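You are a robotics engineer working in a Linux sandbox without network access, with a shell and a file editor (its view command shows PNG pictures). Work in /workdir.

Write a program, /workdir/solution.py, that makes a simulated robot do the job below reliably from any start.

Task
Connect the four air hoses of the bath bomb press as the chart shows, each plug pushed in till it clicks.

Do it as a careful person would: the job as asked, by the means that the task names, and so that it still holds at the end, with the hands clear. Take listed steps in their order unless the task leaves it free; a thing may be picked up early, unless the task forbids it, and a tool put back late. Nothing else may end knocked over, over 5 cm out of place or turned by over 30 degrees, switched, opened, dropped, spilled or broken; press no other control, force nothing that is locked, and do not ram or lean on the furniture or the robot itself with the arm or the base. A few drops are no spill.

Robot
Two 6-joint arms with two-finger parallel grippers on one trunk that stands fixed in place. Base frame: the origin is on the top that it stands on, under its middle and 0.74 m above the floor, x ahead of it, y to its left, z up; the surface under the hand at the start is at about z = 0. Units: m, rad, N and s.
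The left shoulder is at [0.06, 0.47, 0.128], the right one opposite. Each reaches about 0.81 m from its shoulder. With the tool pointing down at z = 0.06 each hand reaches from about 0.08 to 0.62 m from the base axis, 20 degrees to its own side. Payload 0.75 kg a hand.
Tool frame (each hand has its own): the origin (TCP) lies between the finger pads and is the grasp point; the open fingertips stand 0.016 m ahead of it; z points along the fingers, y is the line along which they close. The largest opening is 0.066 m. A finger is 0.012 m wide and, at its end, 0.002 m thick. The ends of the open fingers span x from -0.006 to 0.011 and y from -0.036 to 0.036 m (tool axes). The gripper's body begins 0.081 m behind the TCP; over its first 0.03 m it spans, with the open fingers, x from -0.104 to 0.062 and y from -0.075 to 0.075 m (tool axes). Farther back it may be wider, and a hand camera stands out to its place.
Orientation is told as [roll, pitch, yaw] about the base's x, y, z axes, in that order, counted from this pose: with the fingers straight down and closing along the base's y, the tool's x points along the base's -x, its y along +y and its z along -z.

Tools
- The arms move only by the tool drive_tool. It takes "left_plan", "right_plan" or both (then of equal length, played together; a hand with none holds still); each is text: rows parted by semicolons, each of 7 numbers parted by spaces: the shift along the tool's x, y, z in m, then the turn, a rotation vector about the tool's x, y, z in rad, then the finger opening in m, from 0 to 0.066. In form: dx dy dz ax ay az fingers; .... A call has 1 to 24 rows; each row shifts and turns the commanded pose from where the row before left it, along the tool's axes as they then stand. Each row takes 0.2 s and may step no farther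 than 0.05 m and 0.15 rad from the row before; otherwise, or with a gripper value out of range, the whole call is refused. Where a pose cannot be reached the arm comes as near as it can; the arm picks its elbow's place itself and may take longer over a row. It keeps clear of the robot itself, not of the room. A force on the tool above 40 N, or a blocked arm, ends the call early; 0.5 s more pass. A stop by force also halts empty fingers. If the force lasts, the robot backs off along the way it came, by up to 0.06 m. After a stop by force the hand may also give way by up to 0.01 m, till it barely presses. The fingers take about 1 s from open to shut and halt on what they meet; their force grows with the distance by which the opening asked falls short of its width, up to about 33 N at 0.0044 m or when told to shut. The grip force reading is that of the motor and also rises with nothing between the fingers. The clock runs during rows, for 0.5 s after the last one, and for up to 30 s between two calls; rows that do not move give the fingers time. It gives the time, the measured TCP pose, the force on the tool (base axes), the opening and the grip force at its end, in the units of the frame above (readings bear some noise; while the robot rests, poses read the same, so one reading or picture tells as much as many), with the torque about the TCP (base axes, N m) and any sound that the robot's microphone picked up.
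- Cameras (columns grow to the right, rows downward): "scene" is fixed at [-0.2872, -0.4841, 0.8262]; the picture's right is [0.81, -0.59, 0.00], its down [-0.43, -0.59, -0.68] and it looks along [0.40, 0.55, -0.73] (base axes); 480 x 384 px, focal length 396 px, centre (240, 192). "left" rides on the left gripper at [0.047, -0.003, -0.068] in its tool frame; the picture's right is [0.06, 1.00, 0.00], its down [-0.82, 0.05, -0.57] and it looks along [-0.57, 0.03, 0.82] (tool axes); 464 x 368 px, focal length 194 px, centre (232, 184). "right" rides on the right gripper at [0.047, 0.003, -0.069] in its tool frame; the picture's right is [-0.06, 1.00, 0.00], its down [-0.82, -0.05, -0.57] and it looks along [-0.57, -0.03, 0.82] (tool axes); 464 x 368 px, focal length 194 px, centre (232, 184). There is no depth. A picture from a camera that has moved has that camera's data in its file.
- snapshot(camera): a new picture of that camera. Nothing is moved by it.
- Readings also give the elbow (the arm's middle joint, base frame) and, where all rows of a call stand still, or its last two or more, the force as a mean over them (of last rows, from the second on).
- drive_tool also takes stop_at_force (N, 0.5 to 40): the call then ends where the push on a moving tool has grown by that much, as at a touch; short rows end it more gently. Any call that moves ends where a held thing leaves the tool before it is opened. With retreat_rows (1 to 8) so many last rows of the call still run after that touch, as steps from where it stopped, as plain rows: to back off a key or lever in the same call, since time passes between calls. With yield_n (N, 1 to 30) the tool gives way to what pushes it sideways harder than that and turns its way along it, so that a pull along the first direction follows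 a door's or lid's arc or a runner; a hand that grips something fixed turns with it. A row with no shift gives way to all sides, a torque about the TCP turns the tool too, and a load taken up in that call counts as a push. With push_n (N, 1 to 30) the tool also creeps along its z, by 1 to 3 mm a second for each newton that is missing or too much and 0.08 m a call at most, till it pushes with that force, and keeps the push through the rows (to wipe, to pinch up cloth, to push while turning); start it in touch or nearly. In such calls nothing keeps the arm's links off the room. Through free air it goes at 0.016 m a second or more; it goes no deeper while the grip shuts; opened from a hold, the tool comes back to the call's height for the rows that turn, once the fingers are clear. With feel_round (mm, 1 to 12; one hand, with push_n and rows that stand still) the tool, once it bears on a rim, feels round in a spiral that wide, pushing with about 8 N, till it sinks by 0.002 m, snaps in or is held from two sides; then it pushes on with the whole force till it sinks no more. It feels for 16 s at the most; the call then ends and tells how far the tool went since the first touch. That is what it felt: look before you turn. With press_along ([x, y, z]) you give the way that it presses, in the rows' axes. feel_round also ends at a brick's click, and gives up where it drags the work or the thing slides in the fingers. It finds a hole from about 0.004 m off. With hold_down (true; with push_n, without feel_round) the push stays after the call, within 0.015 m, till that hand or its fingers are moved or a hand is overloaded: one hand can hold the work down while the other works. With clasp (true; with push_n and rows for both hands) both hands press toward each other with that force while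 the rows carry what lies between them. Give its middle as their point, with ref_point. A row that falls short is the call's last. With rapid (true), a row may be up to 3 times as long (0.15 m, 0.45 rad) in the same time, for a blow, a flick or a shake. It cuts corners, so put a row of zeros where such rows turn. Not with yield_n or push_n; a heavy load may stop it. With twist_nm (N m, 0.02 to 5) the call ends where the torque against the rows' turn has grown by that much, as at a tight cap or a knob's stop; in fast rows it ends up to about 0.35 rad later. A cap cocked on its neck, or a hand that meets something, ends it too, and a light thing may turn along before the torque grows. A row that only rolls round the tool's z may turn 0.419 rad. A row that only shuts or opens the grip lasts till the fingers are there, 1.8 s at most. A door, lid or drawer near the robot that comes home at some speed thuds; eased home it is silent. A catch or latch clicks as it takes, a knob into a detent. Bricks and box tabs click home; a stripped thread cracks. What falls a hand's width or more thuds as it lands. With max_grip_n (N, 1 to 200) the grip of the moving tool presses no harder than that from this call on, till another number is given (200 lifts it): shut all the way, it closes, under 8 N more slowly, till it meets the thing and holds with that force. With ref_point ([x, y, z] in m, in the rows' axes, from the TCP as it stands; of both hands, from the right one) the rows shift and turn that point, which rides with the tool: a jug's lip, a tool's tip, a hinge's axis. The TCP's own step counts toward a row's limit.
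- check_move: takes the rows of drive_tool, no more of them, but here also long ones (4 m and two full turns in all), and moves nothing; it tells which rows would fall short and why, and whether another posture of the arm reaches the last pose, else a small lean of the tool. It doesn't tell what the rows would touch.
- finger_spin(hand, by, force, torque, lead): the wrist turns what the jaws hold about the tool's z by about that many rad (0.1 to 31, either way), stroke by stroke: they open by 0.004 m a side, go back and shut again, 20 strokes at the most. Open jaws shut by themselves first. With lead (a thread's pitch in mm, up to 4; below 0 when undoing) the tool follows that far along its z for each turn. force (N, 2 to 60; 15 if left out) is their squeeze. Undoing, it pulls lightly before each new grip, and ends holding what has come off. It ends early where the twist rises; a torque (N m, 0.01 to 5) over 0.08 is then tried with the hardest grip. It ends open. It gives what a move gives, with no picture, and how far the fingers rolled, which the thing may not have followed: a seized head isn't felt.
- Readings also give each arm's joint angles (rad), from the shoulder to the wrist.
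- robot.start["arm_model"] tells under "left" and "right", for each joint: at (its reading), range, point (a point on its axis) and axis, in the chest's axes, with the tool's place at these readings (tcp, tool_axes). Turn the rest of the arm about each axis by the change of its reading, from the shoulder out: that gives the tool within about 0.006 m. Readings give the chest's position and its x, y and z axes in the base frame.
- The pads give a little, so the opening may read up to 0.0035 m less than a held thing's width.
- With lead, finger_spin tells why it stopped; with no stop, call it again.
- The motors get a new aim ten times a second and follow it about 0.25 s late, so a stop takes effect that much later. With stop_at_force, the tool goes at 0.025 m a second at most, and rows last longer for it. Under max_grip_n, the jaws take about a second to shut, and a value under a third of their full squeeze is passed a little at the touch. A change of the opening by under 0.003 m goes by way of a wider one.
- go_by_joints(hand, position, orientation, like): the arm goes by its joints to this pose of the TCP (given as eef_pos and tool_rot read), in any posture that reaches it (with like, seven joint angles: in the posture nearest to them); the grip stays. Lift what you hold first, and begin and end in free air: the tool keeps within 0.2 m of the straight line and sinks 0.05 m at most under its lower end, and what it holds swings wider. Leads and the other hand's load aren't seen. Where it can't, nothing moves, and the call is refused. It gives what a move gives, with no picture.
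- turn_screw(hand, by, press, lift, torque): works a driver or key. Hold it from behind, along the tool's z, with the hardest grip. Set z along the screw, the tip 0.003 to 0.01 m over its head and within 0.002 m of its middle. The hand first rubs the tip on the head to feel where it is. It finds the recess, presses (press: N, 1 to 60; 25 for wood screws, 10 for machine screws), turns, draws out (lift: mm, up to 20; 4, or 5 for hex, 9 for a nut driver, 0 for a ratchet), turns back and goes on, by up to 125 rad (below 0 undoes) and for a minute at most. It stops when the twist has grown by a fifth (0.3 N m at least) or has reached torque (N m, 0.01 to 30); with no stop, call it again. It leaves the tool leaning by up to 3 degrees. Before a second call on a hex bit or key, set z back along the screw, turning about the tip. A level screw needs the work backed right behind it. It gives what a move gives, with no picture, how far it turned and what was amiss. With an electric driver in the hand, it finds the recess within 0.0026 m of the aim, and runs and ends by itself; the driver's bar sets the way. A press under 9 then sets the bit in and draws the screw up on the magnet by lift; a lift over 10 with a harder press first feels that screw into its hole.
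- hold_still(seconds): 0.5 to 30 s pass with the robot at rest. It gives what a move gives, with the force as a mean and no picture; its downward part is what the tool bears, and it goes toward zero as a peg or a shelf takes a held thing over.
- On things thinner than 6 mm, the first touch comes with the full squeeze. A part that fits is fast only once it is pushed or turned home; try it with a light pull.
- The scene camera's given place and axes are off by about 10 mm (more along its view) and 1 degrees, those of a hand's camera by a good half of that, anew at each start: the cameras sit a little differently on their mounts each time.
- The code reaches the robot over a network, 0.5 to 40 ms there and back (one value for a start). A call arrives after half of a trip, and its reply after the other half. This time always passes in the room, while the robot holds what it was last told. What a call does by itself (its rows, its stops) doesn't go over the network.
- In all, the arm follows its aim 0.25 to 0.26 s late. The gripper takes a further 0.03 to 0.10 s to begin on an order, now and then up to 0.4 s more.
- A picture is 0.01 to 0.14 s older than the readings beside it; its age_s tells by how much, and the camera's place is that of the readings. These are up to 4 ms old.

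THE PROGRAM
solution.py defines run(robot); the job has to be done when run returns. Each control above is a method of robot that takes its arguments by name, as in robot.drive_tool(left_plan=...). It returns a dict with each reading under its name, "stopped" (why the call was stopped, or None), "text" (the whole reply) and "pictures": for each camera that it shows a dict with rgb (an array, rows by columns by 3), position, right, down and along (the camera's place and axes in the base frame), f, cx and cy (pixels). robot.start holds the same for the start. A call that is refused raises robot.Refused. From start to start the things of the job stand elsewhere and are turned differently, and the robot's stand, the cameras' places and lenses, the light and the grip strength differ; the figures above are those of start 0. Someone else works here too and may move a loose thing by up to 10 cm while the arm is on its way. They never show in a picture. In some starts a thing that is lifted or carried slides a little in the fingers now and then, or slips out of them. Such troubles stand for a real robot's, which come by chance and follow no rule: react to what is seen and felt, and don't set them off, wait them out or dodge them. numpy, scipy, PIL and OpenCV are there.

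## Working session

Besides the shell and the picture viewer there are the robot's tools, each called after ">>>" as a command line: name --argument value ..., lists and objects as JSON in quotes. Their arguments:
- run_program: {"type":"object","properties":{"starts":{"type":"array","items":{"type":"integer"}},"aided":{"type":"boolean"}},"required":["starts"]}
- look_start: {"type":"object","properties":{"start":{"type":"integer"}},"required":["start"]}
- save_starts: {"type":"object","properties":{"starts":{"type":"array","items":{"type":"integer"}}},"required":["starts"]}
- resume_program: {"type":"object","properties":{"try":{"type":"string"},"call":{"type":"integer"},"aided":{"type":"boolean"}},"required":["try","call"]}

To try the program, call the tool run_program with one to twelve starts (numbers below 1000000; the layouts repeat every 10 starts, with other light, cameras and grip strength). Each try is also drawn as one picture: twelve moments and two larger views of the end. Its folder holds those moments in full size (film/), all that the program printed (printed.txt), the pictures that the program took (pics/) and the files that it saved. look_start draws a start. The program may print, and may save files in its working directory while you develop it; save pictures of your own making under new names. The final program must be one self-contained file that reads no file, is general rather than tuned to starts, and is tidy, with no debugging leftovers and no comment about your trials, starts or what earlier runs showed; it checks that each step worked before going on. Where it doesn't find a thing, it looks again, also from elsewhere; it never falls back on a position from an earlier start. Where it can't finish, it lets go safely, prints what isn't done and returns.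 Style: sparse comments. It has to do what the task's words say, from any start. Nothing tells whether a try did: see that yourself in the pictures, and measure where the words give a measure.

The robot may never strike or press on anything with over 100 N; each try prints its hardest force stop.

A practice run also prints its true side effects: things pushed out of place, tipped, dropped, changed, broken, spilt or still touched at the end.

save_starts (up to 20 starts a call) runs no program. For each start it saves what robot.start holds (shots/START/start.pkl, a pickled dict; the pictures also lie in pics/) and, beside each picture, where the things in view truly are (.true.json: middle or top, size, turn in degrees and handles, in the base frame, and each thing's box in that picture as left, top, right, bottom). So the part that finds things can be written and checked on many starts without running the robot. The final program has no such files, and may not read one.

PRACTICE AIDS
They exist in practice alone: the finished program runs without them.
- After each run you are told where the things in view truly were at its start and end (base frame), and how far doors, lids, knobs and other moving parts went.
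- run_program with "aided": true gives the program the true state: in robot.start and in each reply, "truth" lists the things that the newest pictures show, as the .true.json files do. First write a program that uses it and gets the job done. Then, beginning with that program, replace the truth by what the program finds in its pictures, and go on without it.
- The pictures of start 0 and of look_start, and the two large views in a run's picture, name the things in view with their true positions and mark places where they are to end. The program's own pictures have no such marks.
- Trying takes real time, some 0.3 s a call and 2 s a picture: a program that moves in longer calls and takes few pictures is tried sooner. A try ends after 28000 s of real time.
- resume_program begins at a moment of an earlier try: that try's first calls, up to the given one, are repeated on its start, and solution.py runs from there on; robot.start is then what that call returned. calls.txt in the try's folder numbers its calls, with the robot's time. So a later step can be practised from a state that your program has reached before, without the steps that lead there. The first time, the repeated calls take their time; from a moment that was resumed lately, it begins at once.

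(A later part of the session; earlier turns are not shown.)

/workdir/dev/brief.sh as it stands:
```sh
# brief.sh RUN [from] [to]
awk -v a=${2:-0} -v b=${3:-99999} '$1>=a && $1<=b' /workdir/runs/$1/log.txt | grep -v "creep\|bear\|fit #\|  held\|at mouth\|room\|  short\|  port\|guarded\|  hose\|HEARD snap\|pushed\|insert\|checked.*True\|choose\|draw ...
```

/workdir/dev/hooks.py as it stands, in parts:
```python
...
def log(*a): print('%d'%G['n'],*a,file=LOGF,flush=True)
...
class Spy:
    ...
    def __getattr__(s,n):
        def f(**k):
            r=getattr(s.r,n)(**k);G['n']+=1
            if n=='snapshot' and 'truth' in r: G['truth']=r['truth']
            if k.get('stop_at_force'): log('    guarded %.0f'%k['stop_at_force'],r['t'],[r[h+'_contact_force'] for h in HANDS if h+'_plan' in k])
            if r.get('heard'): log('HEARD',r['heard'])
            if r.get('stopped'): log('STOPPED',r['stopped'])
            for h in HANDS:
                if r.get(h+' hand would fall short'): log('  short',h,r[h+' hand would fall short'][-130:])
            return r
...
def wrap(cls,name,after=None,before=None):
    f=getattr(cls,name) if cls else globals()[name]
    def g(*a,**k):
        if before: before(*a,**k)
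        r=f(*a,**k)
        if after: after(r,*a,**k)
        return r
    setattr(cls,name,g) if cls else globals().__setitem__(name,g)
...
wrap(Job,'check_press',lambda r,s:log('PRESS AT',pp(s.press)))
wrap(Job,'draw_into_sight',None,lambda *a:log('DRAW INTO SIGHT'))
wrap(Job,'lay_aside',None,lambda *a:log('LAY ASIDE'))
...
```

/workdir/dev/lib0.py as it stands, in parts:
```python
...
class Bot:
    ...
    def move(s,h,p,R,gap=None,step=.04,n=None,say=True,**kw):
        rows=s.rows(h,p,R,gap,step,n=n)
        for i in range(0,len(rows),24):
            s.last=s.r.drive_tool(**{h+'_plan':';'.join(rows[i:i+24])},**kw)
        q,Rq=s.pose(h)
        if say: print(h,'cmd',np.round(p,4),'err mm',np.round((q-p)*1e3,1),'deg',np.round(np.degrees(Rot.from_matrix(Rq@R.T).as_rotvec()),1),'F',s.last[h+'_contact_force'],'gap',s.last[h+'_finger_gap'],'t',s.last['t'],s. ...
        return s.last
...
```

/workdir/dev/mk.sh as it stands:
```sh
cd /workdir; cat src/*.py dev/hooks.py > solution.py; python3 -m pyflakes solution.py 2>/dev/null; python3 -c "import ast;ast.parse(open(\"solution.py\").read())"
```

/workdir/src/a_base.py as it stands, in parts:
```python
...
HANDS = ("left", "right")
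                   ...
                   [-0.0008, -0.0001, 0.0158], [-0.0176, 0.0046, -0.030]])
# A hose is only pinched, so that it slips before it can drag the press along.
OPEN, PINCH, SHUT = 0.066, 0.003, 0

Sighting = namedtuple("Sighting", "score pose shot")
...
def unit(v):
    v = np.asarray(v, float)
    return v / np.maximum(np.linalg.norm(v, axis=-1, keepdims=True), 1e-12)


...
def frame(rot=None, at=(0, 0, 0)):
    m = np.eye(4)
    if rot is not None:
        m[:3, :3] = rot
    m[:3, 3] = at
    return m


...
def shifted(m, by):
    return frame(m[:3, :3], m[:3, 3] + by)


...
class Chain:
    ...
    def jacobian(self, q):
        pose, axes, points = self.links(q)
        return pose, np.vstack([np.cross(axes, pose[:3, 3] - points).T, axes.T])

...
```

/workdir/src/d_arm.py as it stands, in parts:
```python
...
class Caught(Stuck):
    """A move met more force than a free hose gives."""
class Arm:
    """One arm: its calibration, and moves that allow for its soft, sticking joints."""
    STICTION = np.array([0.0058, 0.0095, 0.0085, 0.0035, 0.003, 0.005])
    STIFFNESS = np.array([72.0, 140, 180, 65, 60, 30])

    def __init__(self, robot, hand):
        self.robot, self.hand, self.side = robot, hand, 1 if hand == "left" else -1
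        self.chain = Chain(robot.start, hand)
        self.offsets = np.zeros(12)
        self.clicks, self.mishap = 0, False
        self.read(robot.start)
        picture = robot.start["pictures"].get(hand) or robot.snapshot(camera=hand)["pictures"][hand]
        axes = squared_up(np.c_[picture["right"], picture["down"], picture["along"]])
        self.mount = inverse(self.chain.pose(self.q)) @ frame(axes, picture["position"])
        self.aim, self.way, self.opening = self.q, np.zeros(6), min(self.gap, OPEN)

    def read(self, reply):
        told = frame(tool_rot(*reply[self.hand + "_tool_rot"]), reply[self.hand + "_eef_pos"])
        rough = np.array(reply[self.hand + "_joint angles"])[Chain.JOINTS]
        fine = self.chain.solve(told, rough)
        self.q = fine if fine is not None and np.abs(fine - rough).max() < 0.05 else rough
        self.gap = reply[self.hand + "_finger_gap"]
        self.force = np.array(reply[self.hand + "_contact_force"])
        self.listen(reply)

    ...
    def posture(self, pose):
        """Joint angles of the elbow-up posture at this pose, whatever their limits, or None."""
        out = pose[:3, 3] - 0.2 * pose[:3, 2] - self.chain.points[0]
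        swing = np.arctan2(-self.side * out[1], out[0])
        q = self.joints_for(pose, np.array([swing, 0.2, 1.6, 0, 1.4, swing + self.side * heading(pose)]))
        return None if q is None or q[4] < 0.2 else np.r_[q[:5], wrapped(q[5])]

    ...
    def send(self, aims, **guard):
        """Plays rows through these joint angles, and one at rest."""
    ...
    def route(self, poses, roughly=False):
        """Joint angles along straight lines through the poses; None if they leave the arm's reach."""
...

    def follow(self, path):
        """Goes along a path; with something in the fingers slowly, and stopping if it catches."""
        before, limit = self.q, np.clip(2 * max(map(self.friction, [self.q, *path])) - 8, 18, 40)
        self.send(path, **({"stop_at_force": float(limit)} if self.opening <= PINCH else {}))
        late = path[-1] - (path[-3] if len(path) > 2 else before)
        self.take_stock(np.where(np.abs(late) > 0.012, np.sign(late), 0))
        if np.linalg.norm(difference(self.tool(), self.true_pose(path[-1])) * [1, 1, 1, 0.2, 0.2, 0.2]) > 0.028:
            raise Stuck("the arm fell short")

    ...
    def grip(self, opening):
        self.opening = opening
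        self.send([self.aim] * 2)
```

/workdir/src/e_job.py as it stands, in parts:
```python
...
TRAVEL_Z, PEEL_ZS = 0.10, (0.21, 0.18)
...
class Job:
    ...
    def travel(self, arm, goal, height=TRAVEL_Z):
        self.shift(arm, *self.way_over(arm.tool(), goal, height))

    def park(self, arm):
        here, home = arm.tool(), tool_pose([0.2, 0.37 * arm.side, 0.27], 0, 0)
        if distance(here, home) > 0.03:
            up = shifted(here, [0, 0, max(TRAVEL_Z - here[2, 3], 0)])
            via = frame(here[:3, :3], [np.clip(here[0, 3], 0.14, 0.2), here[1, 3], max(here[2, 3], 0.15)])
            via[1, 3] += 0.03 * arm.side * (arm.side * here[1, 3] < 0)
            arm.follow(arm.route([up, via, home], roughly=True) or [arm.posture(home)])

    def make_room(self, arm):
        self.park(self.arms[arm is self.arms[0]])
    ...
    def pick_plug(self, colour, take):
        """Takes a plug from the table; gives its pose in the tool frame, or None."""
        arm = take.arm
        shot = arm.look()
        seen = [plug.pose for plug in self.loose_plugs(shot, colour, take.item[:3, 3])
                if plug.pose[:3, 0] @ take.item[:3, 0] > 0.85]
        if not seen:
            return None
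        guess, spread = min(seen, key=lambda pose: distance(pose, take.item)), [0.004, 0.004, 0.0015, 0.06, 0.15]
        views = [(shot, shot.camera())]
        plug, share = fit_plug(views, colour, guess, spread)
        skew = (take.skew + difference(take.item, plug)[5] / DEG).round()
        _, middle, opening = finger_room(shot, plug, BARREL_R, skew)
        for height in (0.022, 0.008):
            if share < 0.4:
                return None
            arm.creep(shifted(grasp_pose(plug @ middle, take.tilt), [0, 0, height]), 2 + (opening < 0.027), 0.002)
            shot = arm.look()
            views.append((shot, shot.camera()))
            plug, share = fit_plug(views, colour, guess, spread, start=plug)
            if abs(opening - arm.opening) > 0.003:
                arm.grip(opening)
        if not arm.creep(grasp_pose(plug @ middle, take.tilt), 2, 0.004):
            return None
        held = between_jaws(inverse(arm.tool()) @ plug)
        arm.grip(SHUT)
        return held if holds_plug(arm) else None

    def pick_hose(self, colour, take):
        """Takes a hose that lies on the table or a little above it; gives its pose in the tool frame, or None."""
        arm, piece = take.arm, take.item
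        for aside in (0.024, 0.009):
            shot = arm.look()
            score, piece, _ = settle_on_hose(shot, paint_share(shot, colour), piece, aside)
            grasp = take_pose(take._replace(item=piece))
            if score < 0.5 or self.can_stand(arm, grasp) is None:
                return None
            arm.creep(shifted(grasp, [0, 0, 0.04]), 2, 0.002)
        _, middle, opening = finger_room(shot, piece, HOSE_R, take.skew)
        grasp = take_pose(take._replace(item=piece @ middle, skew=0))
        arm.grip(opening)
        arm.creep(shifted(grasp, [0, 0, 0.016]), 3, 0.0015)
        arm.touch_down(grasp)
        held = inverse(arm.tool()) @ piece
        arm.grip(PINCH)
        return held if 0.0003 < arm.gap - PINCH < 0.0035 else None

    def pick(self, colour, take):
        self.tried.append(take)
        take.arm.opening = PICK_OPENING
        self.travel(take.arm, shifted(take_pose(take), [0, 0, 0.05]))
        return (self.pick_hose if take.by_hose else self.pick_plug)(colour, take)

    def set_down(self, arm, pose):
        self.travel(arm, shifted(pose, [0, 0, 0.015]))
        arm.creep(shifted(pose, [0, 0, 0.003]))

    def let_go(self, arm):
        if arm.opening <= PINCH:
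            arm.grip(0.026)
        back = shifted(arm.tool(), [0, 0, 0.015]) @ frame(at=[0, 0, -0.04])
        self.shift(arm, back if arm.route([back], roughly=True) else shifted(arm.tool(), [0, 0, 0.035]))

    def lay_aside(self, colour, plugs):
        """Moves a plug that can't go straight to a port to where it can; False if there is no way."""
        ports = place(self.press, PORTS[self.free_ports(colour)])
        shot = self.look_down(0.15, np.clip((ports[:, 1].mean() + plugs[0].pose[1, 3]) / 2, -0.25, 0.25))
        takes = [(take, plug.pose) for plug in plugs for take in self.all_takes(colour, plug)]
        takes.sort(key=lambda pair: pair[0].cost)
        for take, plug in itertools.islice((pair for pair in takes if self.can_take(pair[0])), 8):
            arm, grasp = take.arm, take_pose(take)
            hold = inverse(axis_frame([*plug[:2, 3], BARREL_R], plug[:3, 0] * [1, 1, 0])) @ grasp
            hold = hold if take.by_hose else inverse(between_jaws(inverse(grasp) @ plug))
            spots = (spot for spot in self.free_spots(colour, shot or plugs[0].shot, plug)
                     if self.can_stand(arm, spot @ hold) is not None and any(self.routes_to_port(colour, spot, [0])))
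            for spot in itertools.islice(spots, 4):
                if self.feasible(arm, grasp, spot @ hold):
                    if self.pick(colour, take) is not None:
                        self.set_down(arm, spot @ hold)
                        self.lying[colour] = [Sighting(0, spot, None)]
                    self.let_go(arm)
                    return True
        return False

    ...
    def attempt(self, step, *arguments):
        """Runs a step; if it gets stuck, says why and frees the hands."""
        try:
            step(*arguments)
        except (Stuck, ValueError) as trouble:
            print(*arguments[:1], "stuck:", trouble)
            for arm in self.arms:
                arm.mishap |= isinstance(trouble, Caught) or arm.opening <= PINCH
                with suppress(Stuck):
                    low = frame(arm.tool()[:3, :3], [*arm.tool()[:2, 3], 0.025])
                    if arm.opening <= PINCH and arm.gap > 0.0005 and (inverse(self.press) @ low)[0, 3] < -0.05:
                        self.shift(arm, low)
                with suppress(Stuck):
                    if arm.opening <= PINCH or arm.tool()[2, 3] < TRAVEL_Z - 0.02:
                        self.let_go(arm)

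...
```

View /workdir/dev/a.png

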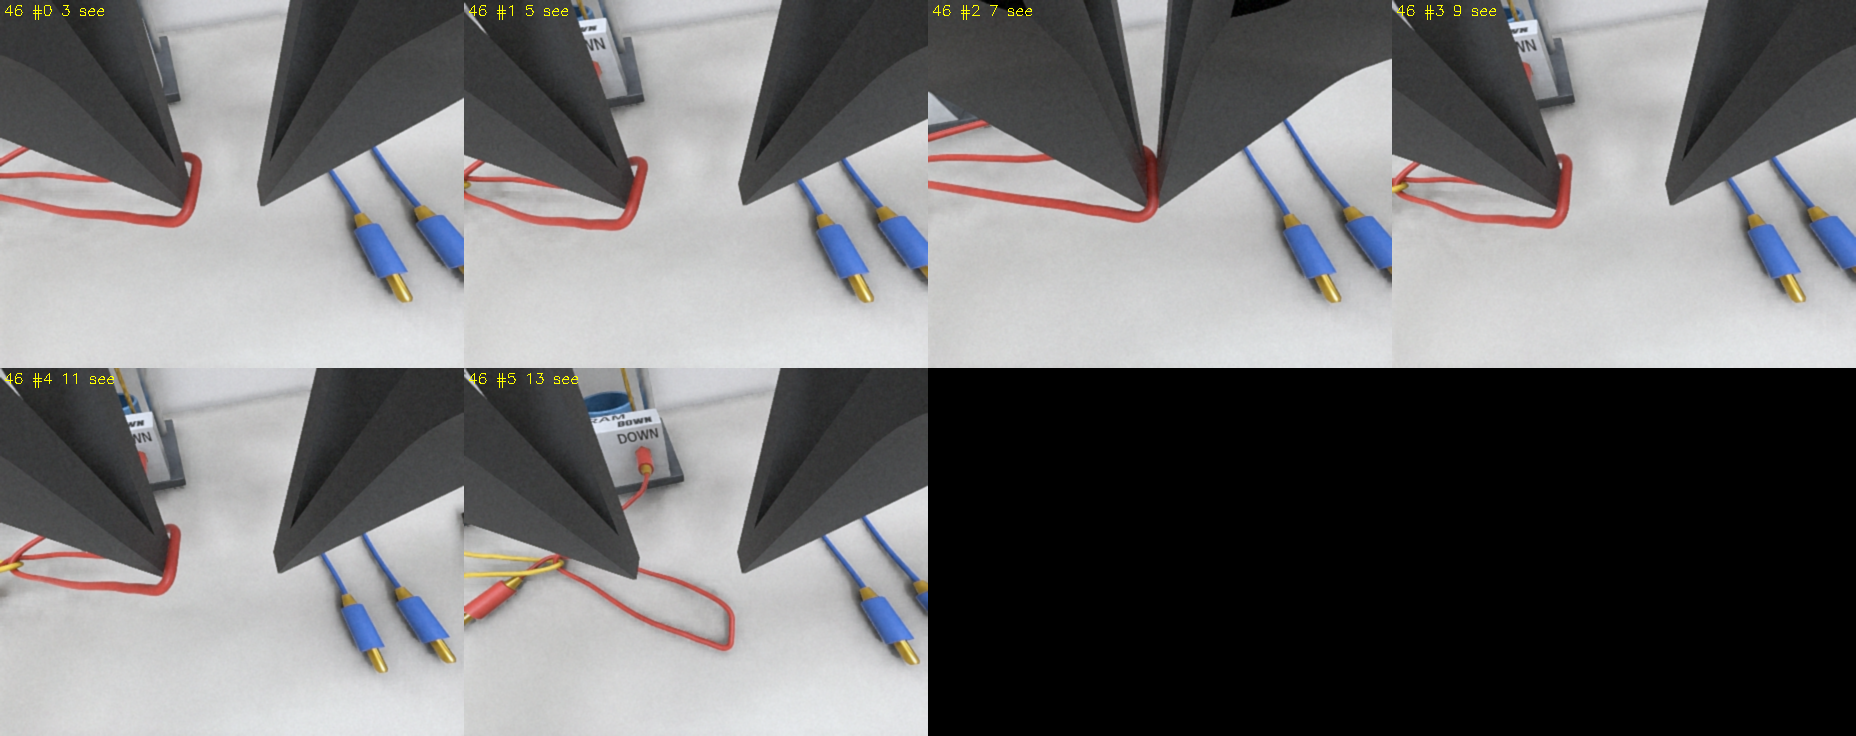

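```bash
cd /workdir && python3 - <<'E'
def sub(p,a,b,n=1):
    s=open(p).read();assert s.count(a)==n,(p,a,s.count(a));open(p,'w').write(s.replace(a,b))
sub('src/a_base.py','# A hose is only pinched, so that it slips before it can drag the press along.\nOPEN, PINCH, SHUT = 0.066, 0.003, 0\n','OPEN, SHUT = 0.066, 0\n')
p='src/d_arm.py'
sub(p,'''    STIFFNESS = np.array([72.0, 140, 180, 65, 60, 30])
''','''    STIFFNESS = np.array([72.0, 140, 180, 65, 60, 30])
    TAUT = 15
''')
sub(p,'self.clicks, self.mishap = 0, False','self.clicks, self.mishap, self.wary = 0, False, False')
sub(p,'''        self.force = np.array(reply[self.hand + "_contact_force"])
''','''        self.force, self.torque = (np.array(reply[self.hand + key]) for key in ("_contact_force", "_wrist_torque"))
''')
s=open(p).read()
old=s[s.index('    def follow(self, path):'):s.index('        late = path[-1]')]
sub(p,old,'''    def pull(self):
        """The size of the pure force at the fingertips that best explains the joints' torques."""
        jac = self.chain.jacobian(self.q)[1] / (self.STICTION * self.STIFFNESS)
        return np.linalg.norm(np.linalg.pinv(jac[:3].T) @ jac.T @ np.r_[self.force, self.torque])

    def haul(self, path):
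        """Goes along a path slowly and step by step, backing off if a hose comes taut."""
        passed, limit = [self.q], np.clip(2 * max(map(self.friction, [self.q, *path])) - 8, 18, 40)
        try:
            for q in path:
                self.send([q], stop_at_force=float(limit))
                if self.pull() > self.TAUT:
                    raise Caught("a hose came taut")
                passed.append(q)
        except Caught:
            self.send(passed[:-4:-1])
            raise

    def follow(self, path):
        before = self.q
        (self.haul if self.opening == SHUT or self.wary else self.send)(path)
''')
p='src/e_job.py'
sub(p,'''        arm.grip(PINCH)
        return held if 0.0003 < arm.gap - PINCH < 0.0035 else None
''','''        arm.grip(SHUT)
        return held if 0.0005 < arm.gap < 0.004 else None
''')
s=open(p).read().replace('opening <= PINCH','opening == SHUT');open(p,'w').write(s)
sub(p,'''                arm.mishap |= isinstance(trouble, Caught) or arm.opening == SHUT
''','''                arm.mishap |= isinstance(trouble, Caught)
''')
sub(p,'''            arm.follow(arm.route([up, via, home], roughly=True) or [arm.posture(home)])
''','''            arm.follow(arm.route([up, via, home], roughly=True) or [arm.posture(home)])
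        arm.wary = False
''')
sub(p,'''        return (self.pick_hose if take.by_hose else self.pick_plug)(colour, take)
''','''        take.arm.wary = take.by_hose
        return (self.pick_hose if take.by_hose else self.pick_plug)(colour, take)
''')
sub(p,'''    def lay_aside(self, colour, plugs):
''','''    def move(self, colour, take, end, lands):
        """Picks up a plug or its hose and lays it down with the tool at end, so that the plug lands as given."""
        if self.pick(colour, take) is not None:
            if take.by_hose:
                # Without slack a hose can stay looped round a finger.
                self.travel(take.arm, frame(end[:3, :3], [*end[:2, 3], TRAVEL_Z]))
                end = shifted(end, 0.04 * unit((take.item - end)[:3, 3] * [1, 1, 0]))
            self.set_down(take.arm, end)
            self.lying[colour] = [Sighting(0, lands, None)]
        self.let_go(take.arm)

    def lay_aside(self, colour, plugs):
''')
sub(p,'''                    if self.pick(colour, take) is not None:
                        self.set_down(arm, spot @ hold)
                        self.lying[colour] = [Sighting(0, spot, None)]
                    self.let_go(arm)
''','''                    self.move(colour, take, spot @ hold, spot)
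''')
sub(p,'''                if self.pick(colour, take) is not None:
                    self.set_down(take.arm, end)
                    self.lying[colour] = [Sighting(0, lands, None)]
                self.let_go(take.arm)
''','''                self.move(colour, take, end, lands)
''')
p='dev/hooks.py'
sub(p,"            if k.get('stop_at_force'): log('    guarded %.0f'%k['stop_at_force'],r['t'],[r[h+'_contact_force'] for h in HANDS if h+'_plan' in k])\n","")
sub(p,"wrap(Job,'draw_into_sight'","""wrap(Arm,'pull',lambda r,s:G['pulls'].append(int(round(r))))
_haul=Arm.haul
def haul(s,path):
    G['pulls']=[]
    try: _haul(s,path)
    finally: log('  HAUL' if max(G['pulls'],default=0)>7 else '    guarded','%.4f'%s.gap,*G['pulls'])
Arm.haul=haul
wrap(Job,'draw_into_sight'""")
E
bash dev/mk.sh; awk 'length>120' src/*.py; grep -n PINCH src/*.py
```

```text
(no output)
```

>>> run_program --starts '[120566,866,320]'

```text
start 120566: the program ran to its end; ended at 1004 s after 853 calls; force stops 0; side effects: none; picture: runs/036_start120566/film.png
truly, at the start (base frame, m): black air hose middle [0.139, 0.051, 0.005]; black hose plug middle [0.155, 0.169, 0.007], turned -15.0 degrees; black hose plug middle [0.193, 0.159, 0.007], turned -15.0 degrees; yellow air hose middle [0.175, -0.038, 0.006]; yellow hose plug middle [0.204, 0.076, 0.007], turned -22.0 degrees; yellow hose plug middle [0.241, 0.061, 0.007], turned -22.0 degrees; red air hose middle [0.134, 0.01, 0.004]; red hose plug middle [0.063, 0.142, 0.007], turned 22.0 degrees; red hose plug middle [0.101, 0.156, 0.007], turned 21.0 degrees; blue air hose middle [0.197, -0.298, 0.003]; blue hose plug middle [0.091, -0.296, 0.007], turned 80.0 degrees; blue hose plug middle [0.1,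 -0.254, 0.007], turned 78.0 degrees; kitchen roll middle [0.434, 0.49, 0.115], turned 110.0 degrees; bath bomb press middle [0.411, 0.084, 0.144], turned -93.0 degrees
truly, at the end (base frame, m): black air hose middle [0.233, 0.218, 0.021]; black hose plug middle [0.324, 0.314, 0.045], turned -92.0 degrees; black hose plug middle [0.319, 0.225, 0.045], turned -92.0 degrees; yellow air hose middle [0.218, 0.096, 0.02]; yellow hose plug middle [0.316, 0.175, 0.045], turned -93.0 degrees; yellow hose plug middle [0.311, 0.095, 0.045], turned -93.0 degrees; red air hose middle [0.2, -0.077, 0.019]; red hose plug middle [0.309, 0.05, 0.045], turned 87.0 degrees; red hose plug middle [0.298, -0.13, 0.045], turned -93.0 degrees; blue air hose middle [0.221, -0.046, 0.027]; blue hose plug middle [0.306, 0.005, 0.045], turned -94.0 degrees; blue hose plug middle [0.301, -0.075, 0.045], turned -93.0 degrees; kitchen roll middle [0.434, 0.49, 0.115], turned 110.0 degrees; bath bomb press middle [0.411, 0.084, 0.144], turned -93.0 degrees; box lid middle [0.444, 0.64, 0.057], turned -95.0 degrees; gift box middle [0.444, 0.64, 0.029], turned -95.0 degrees
seated 8 cpu 42

start 866: the program ran to its end; ended at 847 s after 712 calls; force stops 0; side effects: none; picture: runs/036_start866/film.png
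truly, at the start (base frame, m): black air hose middle [0.139, 0.051, 0.005]; black hose plug middle [0.155, 0.169, 0.007], turned -15.0 degrees; black hose plug middle [0.193, 0.159, 0.007], turned -15.0 degrees; yellow air hose middle [0.175, -0.038, 0.006]; yellow hose plug middle [0.204, 0.076, 0.007], turned -22.0 degrees; yellow hose plug middle [0.241, 0.061, 0.007], turned -22.0 degrees; red air hose middle [0.134, 0.01, 0.004]; red hose plug middle [0.063, 0.142, 0.007], turned 22.0 degrees; red hose plug middle [0.101, 0.156, 0.007], turned 21.0 degrees; blue air hose middle [0.197, -0.298, 0.003]; blue hose plug middle [0.091, -0.296, 0.007], turned 80.0 degrees; blue hose plug middle [0.1, -0.254, 0.007], turned 78.0 degrees; bath bomb press middle [0.411, 0.084, 0.144], turned -93.0 degrees; kitchen roll middle [0.434, 0.49, 0.115], turned 110.0 degrees
truly, at the end (base frame, m): black air hose middle [0.233, 0.217, 0.021]; black hose plug middle [0.318, 0.225, 0.045], turned -91.0 degrees; yellow air hose middle [0.222, 0.092, 0.018]; yellow hose plug middle [0.316, 0.175, 0.045], turned -93.0 degrees; yellow hose plug middle [0.311, 0.095, 0.045], turned -93.0 degrees; red air hose middle [0.176, -0.039, 0.019]; red hose plug middle [0.309, 0.05, 0.045], turned 86.0 degrees; red hose plug middle [0.298, -0.13, 0.045], turned -93.0 degrees; blue air hose middle [0.205, -0.042, 0.031]; blue hose plug middle [0.306, 0.005, 0.046], turned -94.0 degrees; blue hose plug middle [0.301, -0.075, 0.045], turned -94.0 degrees; kitchen roll middle [0.434, 0.49, 0.115], turned 110.0 degrees; bath bomb press middle [0.411, 0.084, 0.144], turned -93.0 degrees; box lid middle [0.444, 0.64, 0.057], turned -95.0 degrees; gift box middle [0.444, 0.64, 0.029], turned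 -95.0 degrees
seated 8 cpu 35

start 320: the program ran to its end; ended at 2415 s after 2600 calls; force stops 0; side effects: none; picture: runs/036_start320/film.png
truly, at the start (base frame, m): black air hose middle [0.102, -0.077, 0.005]; black hose plug middle [0.078, 0.042, 0.007], turned 1.0 degrees; black hose plug middle [0.119, 0.042, 0.007], turned 0.0 degrees; yellow air hose middle [0.154, -0.113, 0.004]; yellow hose plug middle [0.157, 0.004, 0.007], turned -8.0 degrees; yellow hose plug middle [0.196, -0.002, 0.007], turned -8.0 degrees; red air hose middle [0.119, -0.015, 0.004]; red hose plug middle [0.11, 0.134, 0.007], turned -2.0 degrees; red hose plug middle [0.15, 0.132, 0.007], turned -2.0 degrees; blue air hose middle [0.155, -0.278, 0.003]; blue hose plug middle [0.055, -0.313, 0.008], turned 102.0 degrees; blue hose plug middle [0.049, -0.272, 0.007], turned 98.0 degrees; bath bomb press middle [0.355, 0.013, 0.144], turned -89.0 degrees; kitchen roll middle [0.384, 0.44, 0.115], turned 110.0 degrees; box lid middle [0.394, 0.59, 0.057], turned -95.0 degrees; gift box middle [0.394, 0.59, 0.029], turned -95.0 degrees
truly, at the end (base frame, m): black air hose middle [0.213, 0.134, 0.04]; black hose plug middle [0.248, 0.236, 0.045], turned -87.0 degrees; black hose plug middle [0.252, 0.146, 0.045], turned -89.0 degrees; yellow air hose middle [0.215, -0.117, 0.033]; yellow hose plug middle [0.255, 0.016, 0.045], turned -88.0 degrees; yellow hose plug middle [0.246, -0.165, 0.008], turned -114.0 degrees; red air hose middle [0.2, -0.156, 0.028]; red hose plug middle [0.256, -0.029, 0.045], turned -89.0 degrees; red hose plug middle [0.259, -0.208, 0.045], turned -91.0 degrees; blue air hose middle [0.211, -0.048, 0.039]; blue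 hose plug middle [0.256, -0.073, 0.045], turned -91.0 degrees; blue hose plug middle [0.258, -0.153, 0.045], turned -89.0 degrees; kitchen roll middle [0.384, 0.44, 0.115], turned 110.0 degrees; box lid middle [0.394, 0.59, 0.057], turned -95.0 degrees; gift box middle [0.394, 0.59, 0.029], turned -95.0 degrees; box lid middle [0.284, 0.72, 0.057], turned -86.0 degrees
seated 7 cpu 204
```

```bash
cd /workdir && ls runs | tail -8 && wc -l src/*.py && bash dev/brief.sh 036_start320 | head -150
```

```text
034_start120566
034_start536
034_start646
034_start756
035_start646
036_start120566
036_start320
036_start866
  174 src/a_base.py
  258 src/b_see.py
  227 src/c_plug.py
  188 src/d_arm.py
  682 src/e_job.py
 1529 total
35 find #14 black ['0.95(76.5 40.5 y90)', '0.94(117.0 40.5 y90)']
35   pinned None 20 (76.5 40.5 y90)
35   pinned None 20 (117.0 40.5 y90)
43 take left (117.0 40.5 y90) 20 25 plug 6.2
53 pick 0.0137 [ 0.5 -1.1  3.1]
54 ABOVE high 0.18
62   HAUL 0.0137 6 5 5 5 5 4 17
62 PRINT black plug for regulator IN: a hose came taut
68 set down (117.8 38.2 20.8 y110 p25.0) 0.0137
84 PRESS AT (264.2 10.2 0.0 y1)
88 checked 0 False
91 checked 1 False
94 checked 2 False
97 checked 3 False
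100 checked 4 False
104 checked 5 False
107 checked 6 False
110 checked 7 False
114 find #30 black ['0.93(78.0 39.0 y98)', '0.93(121.5 48.0 y112)']
121   pinned None 6 (78.0 39.0 y98)
121   pinned 0 21 (121.5 48.0 y112)
121 DRAW OUT
123 take right (131.4 -150.8 3.0 y25) 0 0 hose 0.0
133 pick 0.0023 [-1.5 -0.7 15.1]
148 set down (132.0 -235.9 16.6 y25) 0.0023
167 find #37 black ['0.94(118.5 -78.0 y120)', '0.87(79.5 -103.5 y90)']
174   HAUL 0.0661 8 7 7 6 6 5
175   pinned None 23 (118.5 -78.0 y120)
175   pinned None 15 (79.5 -103.5 y90)
175 LAY ASIDE
189 take right (118.5 -78.0 y120) 0 25 plug 0.2
198 pick 0.0137 [-0.5 -2.1  8.3]
209   HAUL 0.0137 5 6 7 7 7 8 9 11 4 3 3
210 set down (184.9 47.1 20.8 y121 p25.0) 0.0137
225 find #46 black ['0.98(81.0 -108.0 y98)', '0.97(189.0 49.5 y120)']
229   pinned None 13 (81.0 -108.0 y98)
229   pinned None 22 (189.0 49.5 y120)
229 LAY ASIDE
236 take left (189.0 49.5 y120) 0 5 plug 1.0
246 pick 0.0137 [-0.4  1.7  6.3]
255   HAUL 0.0137 4 5 5 11 10 9 3 3 3
256 set down (181.4 131.3 19.2 y121 p5.0) 0.0137
280 find #58 black ['0.96(184.5 120.0 y112)', '0.88(76.5 -106.5 y135)']
287   pinned None 17 (184.5 120.0 y112)
287   pinned None 23 (76.5 -106.5 y135)
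290 take left (184.5 120.0 y112) -30 25 plug 4.7
301 pick 0.0137 [ 1.2 -4.8  6.4]
302 ABOVE high 0.21
327   HAUL 0.0137 6 5 5 5 5 4 5 11 10 10 10 8 10 10 7 6 9 9 8 3 3 4 3 4 3
345 PRINT black plug clicked into regulator IN
351 find #65 black ['0.97(64.5 -120.0 y-165)']
354   pinned None 23 (64.5 -120.0 y-165)
357 take left (64.5 -120.0 y-165) 0 25 plug 3.7
367 pick 0.0137 [  1.6 -14.   -0.2]
372   HAUL 0.0137 5 5 5 20
372 PRINT black plug for compressor OUT: a hose came taut
378   HAUL 0.0137 14 7 15 12 4 3
379 set down (66.8 -119.4 20.8 y-165 p25.0) 0.0137
395 PRESS AT (264.2 10.2 0.0 y1)
399 checked 0 False
405 checked 2 False
408 checked 3 False
411 checked 4 False
415 checked 5 False
418 checked 6 False
421 checked 7 False
424 find #82 black ['0.94(63.0 -118.5 y-165)']
424   pinned 0 19 (63.0 -118.5 y-165)
424 DRAW OUT
426 take right (136.0 -106.9 3.0 y-157) 0 0 hose 4.2
441 pick 0.0027 [-0.1  0.6 15. ]
448   HAUL 0.0023 5 4 5 8 8 10 9
453   HAUL 0.0023 10 10 4 3 4
454 set down (192.4 -56.3 16.6 y-157) 0.0023
490   HAUL 0.0661 4 5 5 9 10 9 8 10 10 8 9 10 9 9 9 8 11 10 8 9 9 8 8 7 9 9 8 8 8 8 7 8
507   HAUL 0.0661 6 8 8 10 10 11
520   HAUL 0.0661 11 11 9 8 8 8 8 7 7 6 6
521 find #89 black ['0.86(210.0 -120.0 y-45)']
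529   HAUL 0.0661 6 7 6 7 8 8 8
530   pinned None 4 (210.0 -120.0 y-45)
542   HAUL 0.0661 7 7 10 8 7 8 6 5 6 6 6 5
544 take left (210.0 -120.0 y-45) 0 25 plug 1.8
546 pick None 0.0296 [ 1.1 -1.5  3.3]
563 find #96 black ['0.95(210.0 -120.0 y-45)']
566   pinned None 0 (210.0 -120.0 y-45)
569 take left (210.0 -120.0 y-45) 10 25 plug 1.9
571 pick None 0.0296 [ 1.2 -1.6  3.3]
596 find #105 black ['0.94(210.0 -118.5 y-52)']
599   pinned None 5 (210.0 -118.5 y-52)
599 LAY ASIDE
607 take right (210.0 -118.5 y-52) 0 25 plug 4.3
609 pick None 0.03 [0.2 1.  4.1]
619 find #111 black ['0.93(210.0 -118.5 y-52)']
622   pinned None 5 (210.0 -118.5 y-52)
622 LAY ASIDE
630 take right (210.0 -118.5 y-52) 15 25 plug 7.8
632 pick None 0.03 [0.2 0.8 3.2]
648 find #119 black ['0.96(208.5 -118.5 y-52)']
651   pinned None 5 (208.5 -118.5 y-52)
651 LAY ASIDE
658 take left (208.5 -118.5 y-52) 0 25 plug 10.3
660 pick None 0.0296 [ 0.  -2.5  3.4]
670 find #125 yellow ['0.93(213.0 21.0 y98)', '0.87(193.5 22.5 y112)']
677   pinned 1 17 (213.0 21.0 y98)
677   pinned 1 18 (193.5 22.5 y112)
677 DRAW OUT
677 drawn False
677 DRAW OUT
677 drawn False
677 LAY ASIDE
683 take right (213.0 21.0 y98) 0 5 plug 9.0
694 pick 0.0137 [-1.2 -4.6 18. ]
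705   HAUL 0.0137 6 5 4 12 10 10 10 9 3 4 6
706 set down (150.7 -108.8 19.2 y91 p5.0) 0.0137
720 find #135 yellow ['0.97(178.5 -24.0 y60)', '0.83(150.0 -94.5 y90)']
723   pinned 0 19 (178.5 -24.0 y60)
723   pinned None 11 (150.0 -94.5 y90)
723 DRAW OUT
725 take right (172.3 -207.3 3.0 y136) 0 0 hose 0.3
735 pick 0.0023 [-1.9 -3.7 15.5]
744   HAUL 0.0019 6 6 6 7 8 8 7 7 6
750 set down (190.6 -318.8 16.6 y136) 0.0019
779   HAUL 0.0657 6 8
792   HAUL 0.0657 7 8 6 6 5 5
793 find #142 yellow ['1.00(199.5 -171.0 y68)', '0.85(174.0 -207.0 y128)']
798   pinned None 18 (199.5 -171.0 y68)
798   pinned None 0 (174.0 -207.0 y128)
800 take right (199.5 -171.0 y68) -10 25 plug 3.9
818 pick 0.0137 [1.4 1.9 4.6]
819 ABOVE high 0.21
841   HAUL 0.0137 5 5 6 5 5 4 5 5 7 6 8 8 9 9 11 10 4 3 3 3 3 4
857 PRINT yellow plug clicked into valve P
862 find #148 yellow ['0.84(180.0 -153.0 y-15)']
865   pinned None 0 (180.0 -153.0 y-15)
869 take left (180.0 -153.0 y-15) -10 32 plug 3.1
879 pick 0.0133 [-0.9 11.   2.9]
883   HAUL 0.0133 5 4 22
883 PRINT yellow plug for regulator OUT: a hose came taut
891 set down (176.1 -151.2 20.9 y-25 p32.0) 0.0137
906 PRESS AT (264.2 10.2 0.0 y1)
910 checked 0 False
916 checked 2 False
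922 checked 4 False
926 checked 5 False
929 checked 6 False
932 checked 7 False
935 find #165 yellow ['0.86(178.5 -150.0 y-22)']
938   pinned 0 0 (178.5 -150.0 y-22)
938 DRAW OUT
938 drawn False
```

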